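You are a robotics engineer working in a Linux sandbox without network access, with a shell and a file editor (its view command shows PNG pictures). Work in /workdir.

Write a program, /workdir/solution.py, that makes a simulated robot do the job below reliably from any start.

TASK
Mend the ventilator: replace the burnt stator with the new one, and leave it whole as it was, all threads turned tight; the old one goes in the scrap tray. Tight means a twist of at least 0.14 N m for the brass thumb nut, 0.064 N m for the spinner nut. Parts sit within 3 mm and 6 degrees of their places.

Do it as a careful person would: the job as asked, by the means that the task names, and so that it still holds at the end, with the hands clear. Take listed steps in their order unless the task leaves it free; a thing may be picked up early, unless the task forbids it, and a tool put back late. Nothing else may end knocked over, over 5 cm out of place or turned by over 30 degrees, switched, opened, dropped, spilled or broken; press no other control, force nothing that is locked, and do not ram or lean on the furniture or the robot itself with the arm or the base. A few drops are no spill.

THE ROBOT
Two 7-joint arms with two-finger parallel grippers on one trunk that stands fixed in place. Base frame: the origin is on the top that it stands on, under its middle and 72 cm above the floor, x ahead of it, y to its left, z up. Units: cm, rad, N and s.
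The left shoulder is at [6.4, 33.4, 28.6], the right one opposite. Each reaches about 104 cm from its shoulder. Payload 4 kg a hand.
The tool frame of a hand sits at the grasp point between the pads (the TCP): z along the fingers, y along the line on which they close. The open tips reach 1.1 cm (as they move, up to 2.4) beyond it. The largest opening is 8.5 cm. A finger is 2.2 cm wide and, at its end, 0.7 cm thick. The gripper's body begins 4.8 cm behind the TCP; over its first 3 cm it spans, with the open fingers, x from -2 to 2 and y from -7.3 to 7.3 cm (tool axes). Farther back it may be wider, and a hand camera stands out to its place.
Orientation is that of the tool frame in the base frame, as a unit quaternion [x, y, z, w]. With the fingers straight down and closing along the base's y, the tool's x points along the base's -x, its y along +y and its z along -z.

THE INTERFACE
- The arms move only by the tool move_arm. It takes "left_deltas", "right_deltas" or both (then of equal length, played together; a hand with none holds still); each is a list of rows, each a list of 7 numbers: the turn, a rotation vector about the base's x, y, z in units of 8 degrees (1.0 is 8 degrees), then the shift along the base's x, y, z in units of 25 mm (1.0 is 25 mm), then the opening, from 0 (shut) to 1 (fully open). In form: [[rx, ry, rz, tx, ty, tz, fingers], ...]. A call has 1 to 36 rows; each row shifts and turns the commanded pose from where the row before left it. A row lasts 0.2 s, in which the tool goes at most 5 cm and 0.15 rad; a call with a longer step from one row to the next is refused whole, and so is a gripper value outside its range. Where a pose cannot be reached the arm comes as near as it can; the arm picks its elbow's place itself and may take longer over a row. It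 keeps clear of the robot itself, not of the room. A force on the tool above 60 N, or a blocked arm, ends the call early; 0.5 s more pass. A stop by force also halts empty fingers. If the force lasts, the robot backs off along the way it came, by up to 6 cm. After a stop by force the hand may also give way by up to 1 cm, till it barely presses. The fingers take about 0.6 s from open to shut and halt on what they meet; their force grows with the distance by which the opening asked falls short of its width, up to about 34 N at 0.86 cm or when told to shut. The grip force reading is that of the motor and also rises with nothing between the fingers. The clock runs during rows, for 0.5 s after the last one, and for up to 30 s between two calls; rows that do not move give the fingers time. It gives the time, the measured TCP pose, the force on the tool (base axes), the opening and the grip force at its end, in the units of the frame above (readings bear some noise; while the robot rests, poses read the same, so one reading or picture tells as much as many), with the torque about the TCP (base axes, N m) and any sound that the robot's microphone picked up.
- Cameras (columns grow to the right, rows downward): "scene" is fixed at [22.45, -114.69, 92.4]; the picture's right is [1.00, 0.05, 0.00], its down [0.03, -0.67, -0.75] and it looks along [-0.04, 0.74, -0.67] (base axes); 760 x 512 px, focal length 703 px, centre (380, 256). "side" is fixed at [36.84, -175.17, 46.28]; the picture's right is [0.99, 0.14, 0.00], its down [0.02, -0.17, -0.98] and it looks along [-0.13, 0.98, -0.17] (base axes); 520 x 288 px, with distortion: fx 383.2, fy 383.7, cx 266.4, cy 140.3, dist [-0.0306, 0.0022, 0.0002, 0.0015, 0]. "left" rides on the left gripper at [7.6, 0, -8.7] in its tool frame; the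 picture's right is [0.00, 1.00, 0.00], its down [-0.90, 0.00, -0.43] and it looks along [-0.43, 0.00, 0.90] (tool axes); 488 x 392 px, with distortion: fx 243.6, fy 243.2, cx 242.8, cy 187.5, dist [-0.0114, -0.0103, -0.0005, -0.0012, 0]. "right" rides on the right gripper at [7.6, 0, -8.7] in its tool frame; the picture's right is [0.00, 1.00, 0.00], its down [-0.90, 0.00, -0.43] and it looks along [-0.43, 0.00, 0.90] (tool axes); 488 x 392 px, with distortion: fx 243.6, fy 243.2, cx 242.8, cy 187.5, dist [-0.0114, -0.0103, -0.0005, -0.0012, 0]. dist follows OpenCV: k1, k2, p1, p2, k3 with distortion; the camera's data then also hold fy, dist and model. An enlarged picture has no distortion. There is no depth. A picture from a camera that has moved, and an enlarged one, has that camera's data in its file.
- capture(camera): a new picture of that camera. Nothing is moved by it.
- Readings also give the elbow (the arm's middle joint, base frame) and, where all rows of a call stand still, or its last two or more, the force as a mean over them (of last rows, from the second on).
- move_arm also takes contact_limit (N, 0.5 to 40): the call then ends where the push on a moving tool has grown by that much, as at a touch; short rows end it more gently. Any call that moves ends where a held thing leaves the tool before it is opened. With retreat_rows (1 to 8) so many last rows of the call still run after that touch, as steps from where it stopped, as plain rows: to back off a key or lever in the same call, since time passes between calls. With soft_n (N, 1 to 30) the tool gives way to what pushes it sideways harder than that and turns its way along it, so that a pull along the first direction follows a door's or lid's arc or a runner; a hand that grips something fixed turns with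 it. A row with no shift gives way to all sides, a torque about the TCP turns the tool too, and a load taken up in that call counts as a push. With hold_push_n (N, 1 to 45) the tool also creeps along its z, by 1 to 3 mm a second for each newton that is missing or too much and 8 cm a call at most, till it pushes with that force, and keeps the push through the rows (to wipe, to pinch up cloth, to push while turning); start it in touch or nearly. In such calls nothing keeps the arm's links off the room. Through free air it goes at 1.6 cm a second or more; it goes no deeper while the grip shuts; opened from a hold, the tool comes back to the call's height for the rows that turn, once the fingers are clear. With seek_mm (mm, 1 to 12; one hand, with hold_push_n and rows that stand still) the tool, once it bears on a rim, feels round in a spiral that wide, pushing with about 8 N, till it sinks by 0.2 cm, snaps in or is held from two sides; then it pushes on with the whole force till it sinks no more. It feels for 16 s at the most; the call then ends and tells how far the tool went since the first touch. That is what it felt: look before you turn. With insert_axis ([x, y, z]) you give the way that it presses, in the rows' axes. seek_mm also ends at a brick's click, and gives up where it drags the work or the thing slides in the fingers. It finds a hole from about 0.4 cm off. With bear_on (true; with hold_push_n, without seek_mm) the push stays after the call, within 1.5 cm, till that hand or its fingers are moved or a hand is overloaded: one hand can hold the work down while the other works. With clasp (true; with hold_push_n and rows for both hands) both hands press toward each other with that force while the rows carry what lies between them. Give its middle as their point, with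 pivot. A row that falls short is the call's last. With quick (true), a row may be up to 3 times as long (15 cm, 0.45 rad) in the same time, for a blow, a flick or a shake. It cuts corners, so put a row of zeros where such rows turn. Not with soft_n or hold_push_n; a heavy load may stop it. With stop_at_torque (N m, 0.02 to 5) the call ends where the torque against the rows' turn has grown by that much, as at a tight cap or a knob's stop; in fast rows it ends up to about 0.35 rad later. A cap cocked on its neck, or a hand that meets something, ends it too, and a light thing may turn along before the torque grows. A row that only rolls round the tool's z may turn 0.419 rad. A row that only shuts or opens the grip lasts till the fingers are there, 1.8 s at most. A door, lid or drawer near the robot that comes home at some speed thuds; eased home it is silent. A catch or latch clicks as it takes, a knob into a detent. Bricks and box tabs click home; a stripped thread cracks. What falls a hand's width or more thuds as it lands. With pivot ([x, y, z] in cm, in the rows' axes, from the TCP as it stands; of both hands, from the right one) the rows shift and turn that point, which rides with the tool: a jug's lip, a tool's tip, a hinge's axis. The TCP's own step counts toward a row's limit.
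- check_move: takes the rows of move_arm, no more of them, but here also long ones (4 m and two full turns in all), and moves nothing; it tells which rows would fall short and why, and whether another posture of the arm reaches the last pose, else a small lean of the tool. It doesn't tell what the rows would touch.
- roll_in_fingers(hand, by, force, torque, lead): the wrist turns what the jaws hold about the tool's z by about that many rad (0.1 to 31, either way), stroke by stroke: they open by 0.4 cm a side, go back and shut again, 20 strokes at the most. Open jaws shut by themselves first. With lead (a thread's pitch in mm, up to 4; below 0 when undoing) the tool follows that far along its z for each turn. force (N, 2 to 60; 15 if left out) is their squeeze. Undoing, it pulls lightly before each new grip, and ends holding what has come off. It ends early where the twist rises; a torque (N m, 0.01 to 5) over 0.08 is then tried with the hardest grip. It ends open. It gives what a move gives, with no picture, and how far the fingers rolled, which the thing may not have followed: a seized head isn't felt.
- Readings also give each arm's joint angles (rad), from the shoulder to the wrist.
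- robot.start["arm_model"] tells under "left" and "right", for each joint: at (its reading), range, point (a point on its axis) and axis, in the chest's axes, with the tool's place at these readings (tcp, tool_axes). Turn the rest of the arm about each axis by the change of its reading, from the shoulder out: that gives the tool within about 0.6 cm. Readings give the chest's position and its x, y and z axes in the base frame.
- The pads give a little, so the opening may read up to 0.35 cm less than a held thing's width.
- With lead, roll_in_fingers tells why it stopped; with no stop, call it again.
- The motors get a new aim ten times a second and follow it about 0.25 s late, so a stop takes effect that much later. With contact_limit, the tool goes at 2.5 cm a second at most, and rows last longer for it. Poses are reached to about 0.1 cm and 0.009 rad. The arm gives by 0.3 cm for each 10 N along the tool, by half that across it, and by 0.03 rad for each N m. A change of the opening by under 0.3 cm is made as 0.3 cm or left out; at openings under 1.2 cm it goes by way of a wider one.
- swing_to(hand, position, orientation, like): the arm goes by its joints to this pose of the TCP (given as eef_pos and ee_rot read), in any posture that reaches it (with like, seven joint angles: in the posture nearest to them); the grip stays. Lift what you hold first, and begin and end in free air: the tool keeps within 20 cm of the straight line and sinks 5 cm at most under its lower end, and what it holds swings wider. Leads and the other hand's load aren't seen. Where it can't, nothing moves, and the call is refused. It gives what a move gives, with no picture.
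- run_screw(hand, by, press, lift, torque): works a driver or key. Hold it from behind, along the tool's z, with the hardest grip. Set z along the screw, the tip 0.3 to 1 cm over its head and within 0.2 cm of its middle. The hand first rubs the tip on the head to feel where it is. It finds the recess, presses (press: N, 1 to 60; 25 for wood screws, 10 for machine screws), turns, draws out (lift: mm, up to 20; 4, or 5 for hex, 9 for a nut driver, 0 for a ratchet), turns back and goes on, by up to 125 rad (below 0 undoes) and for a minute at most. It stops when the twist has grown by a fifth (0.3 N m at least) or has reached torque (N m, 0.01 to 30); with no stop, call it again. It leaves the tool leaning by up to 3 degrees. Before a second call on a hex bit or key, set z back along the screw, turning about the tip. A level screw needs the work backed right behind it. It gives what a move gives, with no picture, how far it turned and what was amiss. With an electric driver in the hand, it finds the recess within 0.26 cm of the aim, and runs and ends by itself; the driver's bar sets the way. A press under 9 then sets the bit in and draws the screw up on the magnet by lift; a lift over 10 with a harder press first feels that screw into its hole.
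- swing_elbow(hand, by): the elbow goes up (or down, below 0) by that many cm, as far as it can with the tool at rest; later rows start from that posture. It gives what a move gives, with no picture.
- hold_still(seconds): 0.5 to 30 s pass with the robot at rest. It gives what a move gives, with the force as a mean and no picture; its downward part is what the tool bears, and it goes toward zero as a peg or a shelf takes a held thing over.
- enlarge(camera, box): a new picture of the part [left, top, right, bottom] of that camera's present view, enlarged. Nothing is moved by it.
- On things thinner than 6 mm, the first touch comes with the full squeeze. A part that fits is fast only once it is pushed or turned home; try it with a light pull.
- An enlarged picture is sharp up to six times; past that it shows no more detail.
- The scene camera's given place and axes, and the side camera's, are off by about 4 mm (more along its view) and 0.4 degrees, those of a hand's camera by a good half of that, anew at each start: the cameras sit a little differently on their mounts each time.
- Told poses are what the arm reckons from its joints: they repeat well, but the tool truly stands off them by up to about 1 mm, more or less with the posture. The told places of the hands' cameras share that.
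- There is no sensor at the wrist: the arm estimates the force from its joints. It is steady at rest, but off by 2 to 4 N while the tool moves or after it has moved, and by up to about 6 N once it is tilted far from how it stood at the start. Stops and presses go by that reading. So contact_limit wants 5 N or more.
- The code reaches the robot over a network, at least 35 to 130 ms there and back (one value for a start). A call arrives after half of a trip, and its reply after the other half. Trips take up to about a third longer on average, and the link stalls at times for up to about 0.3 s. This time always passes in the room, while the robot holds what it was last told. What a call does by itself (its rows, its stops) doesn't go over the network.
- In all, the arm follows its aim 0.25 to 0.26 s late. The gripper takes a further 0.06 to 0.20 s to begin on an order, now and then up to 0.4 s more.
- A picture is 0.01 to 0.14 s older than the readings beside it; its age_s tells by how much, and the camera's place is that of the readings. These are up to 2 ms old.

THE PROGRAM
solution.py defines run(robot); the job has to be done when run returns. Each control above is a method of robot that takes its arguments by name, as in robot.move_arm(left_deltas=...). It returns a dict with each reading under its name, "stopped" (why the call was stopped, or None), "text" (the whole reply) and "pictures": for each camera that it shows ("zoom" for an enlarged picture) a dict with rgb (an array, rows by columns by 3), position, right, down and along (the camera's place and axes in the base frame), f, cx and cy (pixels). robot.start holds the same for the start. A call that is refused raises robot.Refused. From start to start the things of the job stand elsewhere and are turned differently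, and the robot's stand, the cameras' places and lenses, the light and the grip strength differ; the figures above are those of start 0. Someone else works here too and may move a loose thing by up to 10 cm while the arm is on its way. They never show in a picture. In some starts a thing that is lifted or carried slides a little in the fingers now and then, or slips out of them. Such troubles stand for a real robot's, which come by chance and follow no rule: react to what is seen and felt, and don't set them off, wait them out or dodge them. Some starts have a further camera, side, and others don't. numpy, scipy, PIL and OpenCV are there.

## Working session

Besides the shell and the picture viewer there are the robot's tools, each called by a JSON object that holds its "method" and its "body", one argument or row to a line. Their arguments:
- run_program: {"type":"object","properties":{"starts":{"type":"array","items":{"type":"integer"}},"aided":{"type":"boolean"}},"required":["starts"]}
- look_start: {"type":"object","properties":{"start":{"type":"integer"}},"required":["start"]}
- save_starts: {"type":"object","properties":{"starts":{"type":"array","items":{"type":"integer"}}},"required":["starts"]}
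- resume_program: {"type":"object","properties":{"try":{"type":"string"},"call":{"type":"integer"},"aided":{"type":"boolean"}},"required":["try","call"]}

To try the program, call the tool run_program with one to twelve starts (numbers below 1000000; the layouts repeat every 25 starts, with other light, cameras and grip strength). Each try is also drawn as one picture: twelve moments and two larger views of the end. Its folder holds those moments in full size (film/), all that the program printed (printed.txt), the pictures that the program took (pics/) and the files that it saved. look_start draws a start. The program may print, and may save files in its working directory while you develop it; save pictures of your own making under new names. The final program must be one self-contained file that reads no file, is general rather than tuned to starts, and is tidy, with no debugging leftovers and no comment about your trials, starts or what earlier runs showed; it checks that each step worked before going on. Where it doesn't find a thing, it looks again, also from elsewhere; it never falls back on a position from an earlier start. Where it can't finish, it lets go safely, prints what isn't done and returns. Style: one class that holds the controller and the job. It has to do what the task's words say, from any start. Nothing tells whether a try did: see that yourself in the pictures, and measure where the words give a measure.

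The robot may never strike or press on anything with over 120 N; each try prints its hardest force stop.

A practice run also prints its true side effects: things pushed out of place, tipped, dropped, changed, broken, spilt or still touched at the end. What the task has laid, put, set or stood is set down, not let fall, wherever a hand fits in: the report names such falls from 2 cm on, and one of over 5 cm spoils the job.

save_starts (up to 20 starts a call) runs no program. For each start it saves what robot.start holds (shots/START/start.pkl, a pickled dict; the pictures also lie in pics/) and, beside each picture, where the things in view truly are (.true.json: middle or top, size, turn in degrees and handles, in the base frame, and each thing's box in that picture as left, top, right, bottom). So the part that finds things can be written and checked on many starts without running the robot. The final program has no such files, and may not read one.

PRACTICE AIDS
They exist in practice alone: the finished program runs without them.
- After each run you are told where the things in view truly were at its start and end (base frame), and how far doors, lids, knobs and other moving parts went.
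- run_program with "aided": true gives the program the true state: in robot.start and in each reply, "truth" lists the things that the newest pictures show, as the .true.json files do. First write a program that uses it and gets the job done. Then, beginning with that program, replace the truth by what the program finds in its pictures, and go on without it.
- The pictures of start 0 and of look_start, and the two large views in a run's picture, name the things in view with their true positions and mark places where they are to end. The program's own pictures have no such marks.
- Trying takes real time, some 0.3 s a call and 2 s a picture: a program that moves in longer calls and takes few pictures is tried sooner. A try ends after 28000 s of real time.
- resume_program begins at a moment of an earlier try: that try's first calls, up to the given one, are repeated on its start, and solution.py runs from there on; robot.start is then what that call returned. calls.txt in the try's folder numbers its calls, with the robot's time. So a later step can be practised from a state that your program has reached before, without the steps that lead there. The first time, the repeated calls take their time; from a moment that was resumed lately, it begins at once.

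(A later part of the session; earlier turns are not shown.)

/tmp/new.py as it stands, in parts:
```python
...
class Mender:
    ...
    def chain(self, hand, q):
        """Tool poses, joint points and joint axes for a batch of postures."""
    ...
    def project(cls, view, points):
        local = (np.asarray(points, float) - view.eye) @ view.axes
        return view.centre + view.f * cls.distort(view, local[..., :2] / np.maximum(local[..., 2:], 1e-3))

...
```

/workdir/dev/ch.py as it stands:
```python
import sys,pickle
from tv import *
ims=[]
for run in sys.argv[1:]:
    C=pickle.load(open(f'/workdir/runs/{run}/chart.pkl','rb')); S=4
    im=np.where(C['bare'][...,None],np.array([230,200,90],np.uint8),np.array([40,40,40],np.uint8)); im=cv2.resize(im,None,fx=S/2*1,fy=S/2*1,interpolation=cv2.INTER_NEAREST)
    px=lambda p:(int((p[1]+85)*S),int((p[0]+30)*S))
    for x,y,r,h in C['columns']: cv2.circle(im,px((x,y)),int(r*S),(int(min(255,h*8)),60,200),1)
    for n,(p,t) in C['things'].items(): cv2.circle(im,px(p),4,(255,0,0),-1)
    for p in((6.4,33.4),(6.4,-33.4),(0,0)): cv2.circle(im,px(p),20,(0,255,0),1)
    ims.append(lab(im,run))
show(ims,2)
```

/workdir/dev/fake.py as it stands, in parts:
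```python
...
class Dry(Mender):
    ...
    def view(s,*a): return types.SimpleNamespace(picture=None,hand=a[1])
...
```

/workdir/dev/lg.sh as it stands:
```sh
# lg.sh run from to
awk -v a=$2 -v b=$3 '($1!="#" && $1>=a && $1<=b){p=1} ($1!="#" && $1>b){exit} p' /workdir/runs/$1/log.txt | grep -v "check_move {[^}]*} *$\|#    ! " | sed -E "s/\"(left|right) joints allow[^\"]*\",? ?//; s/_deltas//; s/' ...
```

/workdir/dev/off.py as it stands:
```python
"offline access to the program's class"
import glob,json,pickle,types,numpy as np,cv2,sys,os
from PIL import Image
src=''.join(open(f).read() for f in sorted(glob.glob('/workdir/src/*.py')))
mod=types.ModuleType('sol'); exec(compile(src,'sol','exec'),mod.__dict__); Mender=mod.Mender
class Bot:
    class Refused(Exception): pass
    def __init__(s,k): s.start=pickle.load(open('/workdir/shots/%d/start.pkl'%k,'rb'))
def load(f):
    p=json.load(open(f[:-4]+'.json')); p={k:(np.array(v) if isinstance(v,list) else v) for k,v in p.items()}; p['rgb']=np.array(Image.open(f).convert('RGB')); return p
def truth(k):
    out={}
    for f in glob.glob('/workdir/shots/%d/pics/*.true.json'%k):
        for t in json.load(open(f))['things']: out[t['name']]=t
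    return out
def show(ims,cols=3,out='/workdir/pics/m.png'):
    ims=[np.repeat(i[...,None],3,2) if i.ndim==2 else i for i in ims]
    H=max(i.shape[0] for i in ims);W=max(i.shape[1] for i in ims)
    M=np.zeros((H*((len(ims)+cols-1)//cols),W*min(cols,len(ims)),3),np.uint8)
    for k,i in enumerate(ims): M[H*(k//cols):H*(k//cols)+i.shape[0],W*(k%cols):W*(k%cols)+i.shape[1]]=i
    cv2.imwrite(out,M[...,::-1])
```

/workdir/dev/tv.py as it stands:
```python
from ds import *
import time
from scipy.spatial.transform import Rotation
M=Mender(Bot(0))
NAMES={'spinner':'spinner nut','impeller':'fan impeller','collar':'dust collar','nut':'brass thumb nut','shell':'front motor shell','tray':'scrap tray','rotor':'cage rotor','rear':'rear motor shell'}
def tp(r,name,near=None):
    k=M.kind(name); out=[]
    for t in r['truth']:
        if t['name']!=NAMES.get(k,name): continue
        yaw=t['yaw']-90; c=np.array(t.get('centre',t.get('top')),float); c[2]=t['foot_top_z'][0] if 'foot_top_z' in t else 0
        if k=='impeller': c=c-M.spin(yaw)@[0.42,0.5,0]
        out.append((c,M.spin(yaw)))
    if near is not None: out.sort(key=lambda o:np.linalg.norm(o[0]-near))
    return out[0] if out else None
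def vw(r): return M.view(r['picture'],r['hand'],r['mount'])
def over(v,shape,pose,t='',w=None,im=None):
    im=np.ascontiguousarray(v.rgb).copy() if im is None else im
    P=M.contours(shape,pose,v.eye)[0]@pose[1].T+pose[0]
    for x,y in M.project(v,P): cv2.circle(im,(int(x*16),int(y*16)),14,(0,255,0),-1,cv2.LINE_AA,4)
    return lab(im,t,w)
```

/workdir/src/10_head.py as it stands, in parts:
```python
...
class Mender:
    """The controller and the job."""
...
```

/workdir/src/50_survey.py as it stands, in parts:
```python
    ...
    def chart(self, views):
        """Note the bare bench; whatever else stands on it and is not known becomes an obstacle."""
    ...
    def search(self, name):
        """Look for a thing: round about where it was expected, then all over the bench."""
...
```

```bash
cd /workdir; sh dev/lg.sh 024_start37 1572 1596 200 | grep -v "enlarge\|hold_still\|capture\|# " | sed 's/ F\[.*gap/ gap/'; grep -n "leant" runs/*/log.txt | grep -v "#" | cut -c1-200; python3 - <<'E'
import re,glob,numpy as np
for f in sorted(glob.glob('runs/02[23]_*/log.txt')):
    Q=np.array([eval(m) for m in re.findall(r' q(\[.*?\])',open(f).read())])
    print(f[5:16],'min q2',Q[:,1].min(),'max swivel',np.abs(np.sin(Q[:,1])*np.sin(Q[:,2])).max().round(2),'max q3',np.abs(Q[:,2]).max())
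E
```

```text
1572 2379.4 move_arm {left: 12} p[38.41,38.53,29.72] yaw-46 gap8.51 q[0.7,0.07,0.89,1.85,-0.0,1.24,1.0] 
1574 2382.6 move_arm {left: 12} p[38.03,54.98,32.06] yaw34 gap8.51 q[0.3,0.34,1.24,1.62,-0.32,1.41,0.37] 
1575 2384.6 swing_elbow {hand: left,by: 25.0} p[38.04,55.0,32.08] yaw34 gap8.51 q[-0.1,0.21,0.63,1.61,-0.12,1.36,0.14] [left hand out of reach,approached as far as t
1576 2387.0 swing_to {hand: left,position: [38.0,55.0,32.0]} p[38.0,55.02,31.97] yaw34 gap8.51 q[-0.58,0.19,0.04,1.6,-0.01,1.35,0.02] 
1578 2392.2 move_arm {right: 18} p[18.45,-64.53,27.03] yaw213 gap8.51 q[-0.79,0.12,0.46,1.87,-0.06,1.17,-1.3] 
1580 2396.5 move_arm {right: 18} p[0.06,-60.1,22.07] yaw100 gap8.51 q[-0.98,0.03,0.85,2.14,-0.04,0.98,-2.69] 
1592 2411.4 move_arm {right: 36} p[-0.02,-60.19,22.78] yaw-5 gap8.51 q[-0.92,-0.02,0.87,2.15,0.02,0.97,1.7] 
1593 2416.0 move_arm {right: 12} p[-0.39,-59.94,22.47] yaw70 gap8.51 q[0.04,-0.52,1.35,2.16,0.6,1.18,2.26] [the right upper arm leant on something,up to 61 N,harde
1595 2418.1 move_arm {right: 4} p[-0.55,-59.3,22.45] yaw73 gap8.51 q[0.03,-0.48,1.39,2.15,0.56,1.18,2.35] [the right upper arm leant on something,up to 66 N,hardest p
runs/024_start37/log.txt:1830:1593 2416.0 move_arm {'right_deltas': 12} p[-0.39, -59.94, 22.47] yaw70 F[0.4, -0.3, -1.9] T[0.25, -0.04, -0.02] gap8.51 q[0.04, -0.52, 1.35, 2.16, 0.6, 1.18, 2.26] ['the
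runs/024_start37/log.txt:1833:1595 2418.1 move_arm {'right_deltas': 4} p[-0.55, -59.3, 22.45] yaw73 F[-0.7, 0.9, -2.5] T[0.03, 0.0, 0.05] gap8.51 q[0.03, -0.48, 1.39, 2.15, 0.56, 1.18, 2.35] ['the rig
runs/024_start37/log.txt:1836:1597 2419.5 move_arm {'right_deltas': 3} p[-0.22, -59.95, 27.1] yaw80 F[-2.3, 0.1, -4.1] T[0.09, -0.16, -0.05] gap8.51 q[-0.03, -0.52, 1.23, 2.04, 0.52, 1.34, 2.47] ['the
runs/024_start37/log.txt:1838:1598 2421.3 swing_elbow {'hand': 'right', 'by': 25.0} p[-0.03, -60.02, 27.03] yaw80 F[-1.2, 0.7, -1.7] T[0.09, -0.24, -0.08] gap8.51 q[-0.35, -0.22, 1.26, 2.04, 0.22, 1.1
022_start26 min q2 -0.34 max swivel 0.66 max q3 1.22
022_start28 min q2 -0.33 max swivel 0.77 max q3 1.28
022_start34 min q2 -0.34 max swivel 0.98 max q3 1.66
022_start42 min q2 -0.33 max swivel 1.0 max q3 1.53
023_start25 min q2 -0.34 max swivel 0.8 max q3 1.1
023_start27 min q2 -0.36 max swivel 0.76 max q3 1.16
023_start28 min q2 -0.7 max swivel 0.85 max q3 1.86
023_start29 min q2 -0.34 max swivel 0.69 max q3 1.1
023_start31 min q2 -0.35 max swivel 1.0 max q3 1.6
023_start32 min q2 -0.34 max swivel 0.64 max q3 1.08
023_start33 min q2 -0.35 max swivel 1.0 max q3 1.6
023_start44 min q2 -0.35 max swivel 0.94 max q3 1.42
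```

```bash
cd /workdir/dev; python3 - <<'E'
from off import *
import re
M=Mender(Bot(0))
for f in sorted(glob.glob('../runs/02[234]_*/log.txt')):
    L=[l for l in open(f) if ' q[' in l and not l.startswith('#')]; out=[]
    for h in M.HANDS:
        ls=[l for l in L if h in l[:60]]; Q=np.array([eval(re.search(r' q(\[.*?\])',l)[1]) for l in ls]); P=M.chain(h,Q)[2]
        i=P[:,3,0].argmin(); out.append((h,P[i,3].round().tolist(),ls[i].split()[0],'wrist x',P[:,5,0].min().round()))
    print(f[8:19],out)
E
```

```text
022_start26 [('left', [-6.0, 10.0, 62.0], '326', 'wrist x', np.float64(-8.0)), ('right', [-6.0, -25.0, 68.0], '47', 'wrist x', np.float64(-2.0))]
022_start28 [('left', [-6.0, 26.0, 68.0], '12', 'wrist x', np.float64(17.0)), ('right', [-6.0, -26.0, 68.0], '44', 'wrist x', np.float64(-5.0))]
022_start34 [('left', [-6.0, 26.0, 68.0], '11', 'wrist x', np.float64(-15.0)), ('right', [-7.0, -29.0, 68.0], '42', 'wrist x', np.float64(10.0))]
022_start42 [('left', [-5.0, 26.0, 68.0], '13', 'wrist x', np.float64(-3.0)), ('right', [-5.0, -25.0, 68.0], '46', 'wrist x', np.float64(17.0))]
023_start25 [('left', [-7.0, 29.0, 68.0], '11', 'wrist x', np.float64(-0.0)), ('right', [-10.0, -68.0, 47.0], '432', 'wrist x', np.float64(2.0))]
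023_start27 [('left', [-9.0, 31.0, 68.0], '11', 'wrist x', np.float64(-0.0)), ('right', [-7.0, -29.0, 68.0], '41', 'wrist x', np.float64(2.0))]
023_start28 [('left', [-12.0, 52.0, 62.0], '635', 'wrist x', np.float64(-16.0)), ('right', [-8.0, -42.0, 67.0], '616', 'wrist x', np.float64(-16.0))]
023_start29 [('left', [-6.0, 25.0, 68.0], '13', 'wrist x', np.float64(-6.0)), ('right', [-7.0, -28.0, 68.0], '45', 'wrist x', np.float64(-2.0))]
023_start31 [('left', [-8.0, 31.0, 68.0], '12', 'wrist x', np.float64(17.0)), ('right', [-6.0, -25.0, 68.0], '36', 'wrist x', np.float64(4.0))]
023_start32 [('left', [-6.0, 26.0, 68.0], '10', 'wrist x', np.float64(-6.0)), ('right', [-7.0, -28.0, 68.0], '40', 'wrist x', np.float64(-2.0))]
023_start33 [('left', [-5.0, 26.0, 68.0], '11', 'wrist x', np.float64(-0.0)), ('right', [-8.0, -30.0, 68.0], '43', 'wrist x', np.float64(-2.0))]
023_start44 [('left', [-8.0, 29.0, 68.0], '10', 'wrist x', np.float64(17.0)), ('right', [-6.0, -26.0, 68.0], '36', 'wrist x', np.float64(-6.0))]
024_start35 [('left', [-6.0, 25.0, 68.0], '11', 'wrist x', np.float64(2.0)), ('right', [-6.0, -27.0, 68.0], '47', 'wrist x', np.float64(2.0))]
024_start36 [('left', [-7.0, 9.0, 61.0], '1219', 'wrist x', np.float64(1.0)), ('right', [-7.0, -29.0, 68.0], '49', 'wrist x', np.float64(2.0))]
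024_start37 [('left', [-8.0, 44.0, 67.0], '1761', 'wrist x', np.float64(-16.0)), ('right', [-14.0, -33.0, 65.0], '1597', 'wrist x', np.float64(-16.0))]
024_start49 [('left', [-5.0, 24.0, 68.0], '11', 'wrist x', np.float64(17.0)), ('right', [-5.0, -25.0, 68.0], '40', 'wrist x', np.float64(4.0))]
```

```bash
cd /workdir/dev; python3 - <<'E'
from off import *
M=Mender(Bot(0))
for f in sorted(glob.glob('../runs/02[234]_*/chart.pkl')):
    C=pickle.load(open(f,'rb')); b=C['bare']; X=M.cells[...,0]
    lo=np.where(b,X,99).min(0); print(f[8:19],C['things']['base'][0].round(1),C['front'],C['bounds'],np.percentile(lo,(2,5,10,30)),len(C['columns']), np.percentile(X[b],0.5))
E
python3 ch.py 024_start37 024_start49 022_start34 023_start29
```

```text
022_start26 [ 14.2 -10.    0. ] 28.5 [-102.5   82.5] [-30. -30. -30. -30.] 120 -29.5
022_start28 [19.2 25.   0. ] 33.5 [-68. 109.] [-30.  -30.  -30.  -25.5] 148 -29.0
022_start34 [  9.2 -15.    0. ] 24.5 [-108.    77.5] [-30. -30. -30. -30.] 130 -30.0
022_start42 [ 19.2 -25.    0. ] 33.0 [-109.5   68. ] [-30.  -30.  -30.  -28.5] 133 -29.5
023_start25 [ 19.2 -25.    0. ] 33.5 [-109.5   68. ] [-30.  -30.  -30.  -26.5] 139 -29.5
023_start27 [ 19.1 -15.    0. ] 33.0 [-107.5   77.5] [-30. -30. -30. -29.] 150 -29.5
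023_start28 [19.2 25.   0. ] 33.0 [-68. 109.] [-30.  -30.  -30.  -25.5] 145 -29.0
023_start29 [ 14.3 -10.    0. ] 28.5 [-102.   82.] [-30. -30. -30. -30.] 120 -29.5
023_start31 [19.2 25.   0. ] 33.0 [-67.5 109. ] [-30. -30. -30. -25.] 156 -29.5
023_start32 [ 14.2 -10.    0. ] 28.5 [-102.5   82.5] [-30. -30. -30. -30.] 133 -29.5
023_start33 [ 14.1 -10.1   0. ] 28.5 [-102.      82.145] [-30. -30. -30. -30.] 136 -29.5
023_start44 [19.2 25.1  0. ] 33.0 [-68. 109.] [-30. -30. -30. -27.] 133 -29.5
024_start35 [ 19.2 -15.1   0. ] 33.0 [-107.5   77.5] [-30. -30. -30. -28.] 145 -29.5
024_start36 [ 19.2 -14.9   0. ] 33.0 [-107.5   77.5] [-30.   -30.   -30.   -29.15] 158 -29.5
024_start37 [ 19.3 -25.    0. ] 33.0 [-109.5   67.5] [-30.  -30.  -30.  -26.5] 137 -29.5
024_start49 [19.3 25.   0. ] 33.0 [-68. 109.] [-30.  -30.  -30.  -29.5] 154 -29.5
```

View /workdir/pics/m.png

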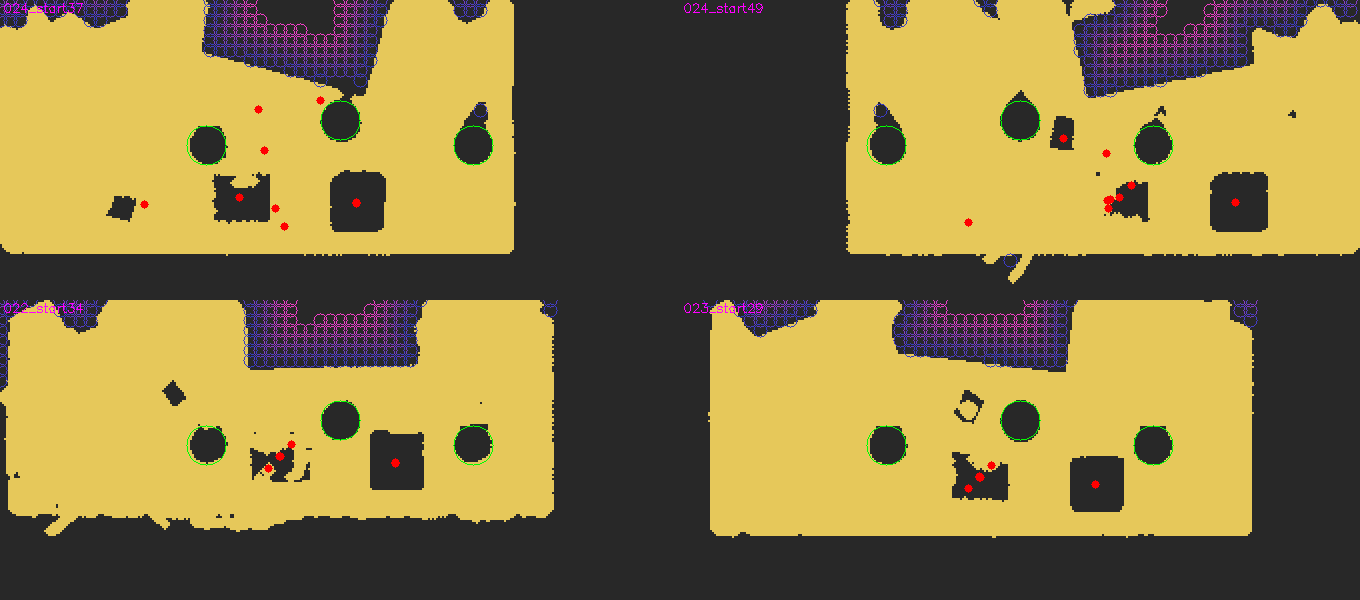

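```bash
cd /workdir/dev; python3 - <<'E'
from off import *
M=Mender(Bot(12)); P=M.robot.start['pictures']; ims=[]
for k in (12,24,9):
    P=Bot(k).start['pictures']
    for c in ('scene','side'):
        if c in P:
            v=M.view(P[c]); im=np.ascontiguousarray(v.rgb).copy()
            for p in ((-14,-33,65),(-20,-33,65),(-20,0,65),(-20,-60,65),(-20,-33,0)):
                x,y=M.project(v,p); cv2.circle(im,(int(x),int(y)),3,(255,0,255),-1)
            ims.append(cv2.resize(im,(700,int(700*im.shape[0]/im.shape[1]))))
show(ims[:4],2)
E
```

```text
(no output)
```

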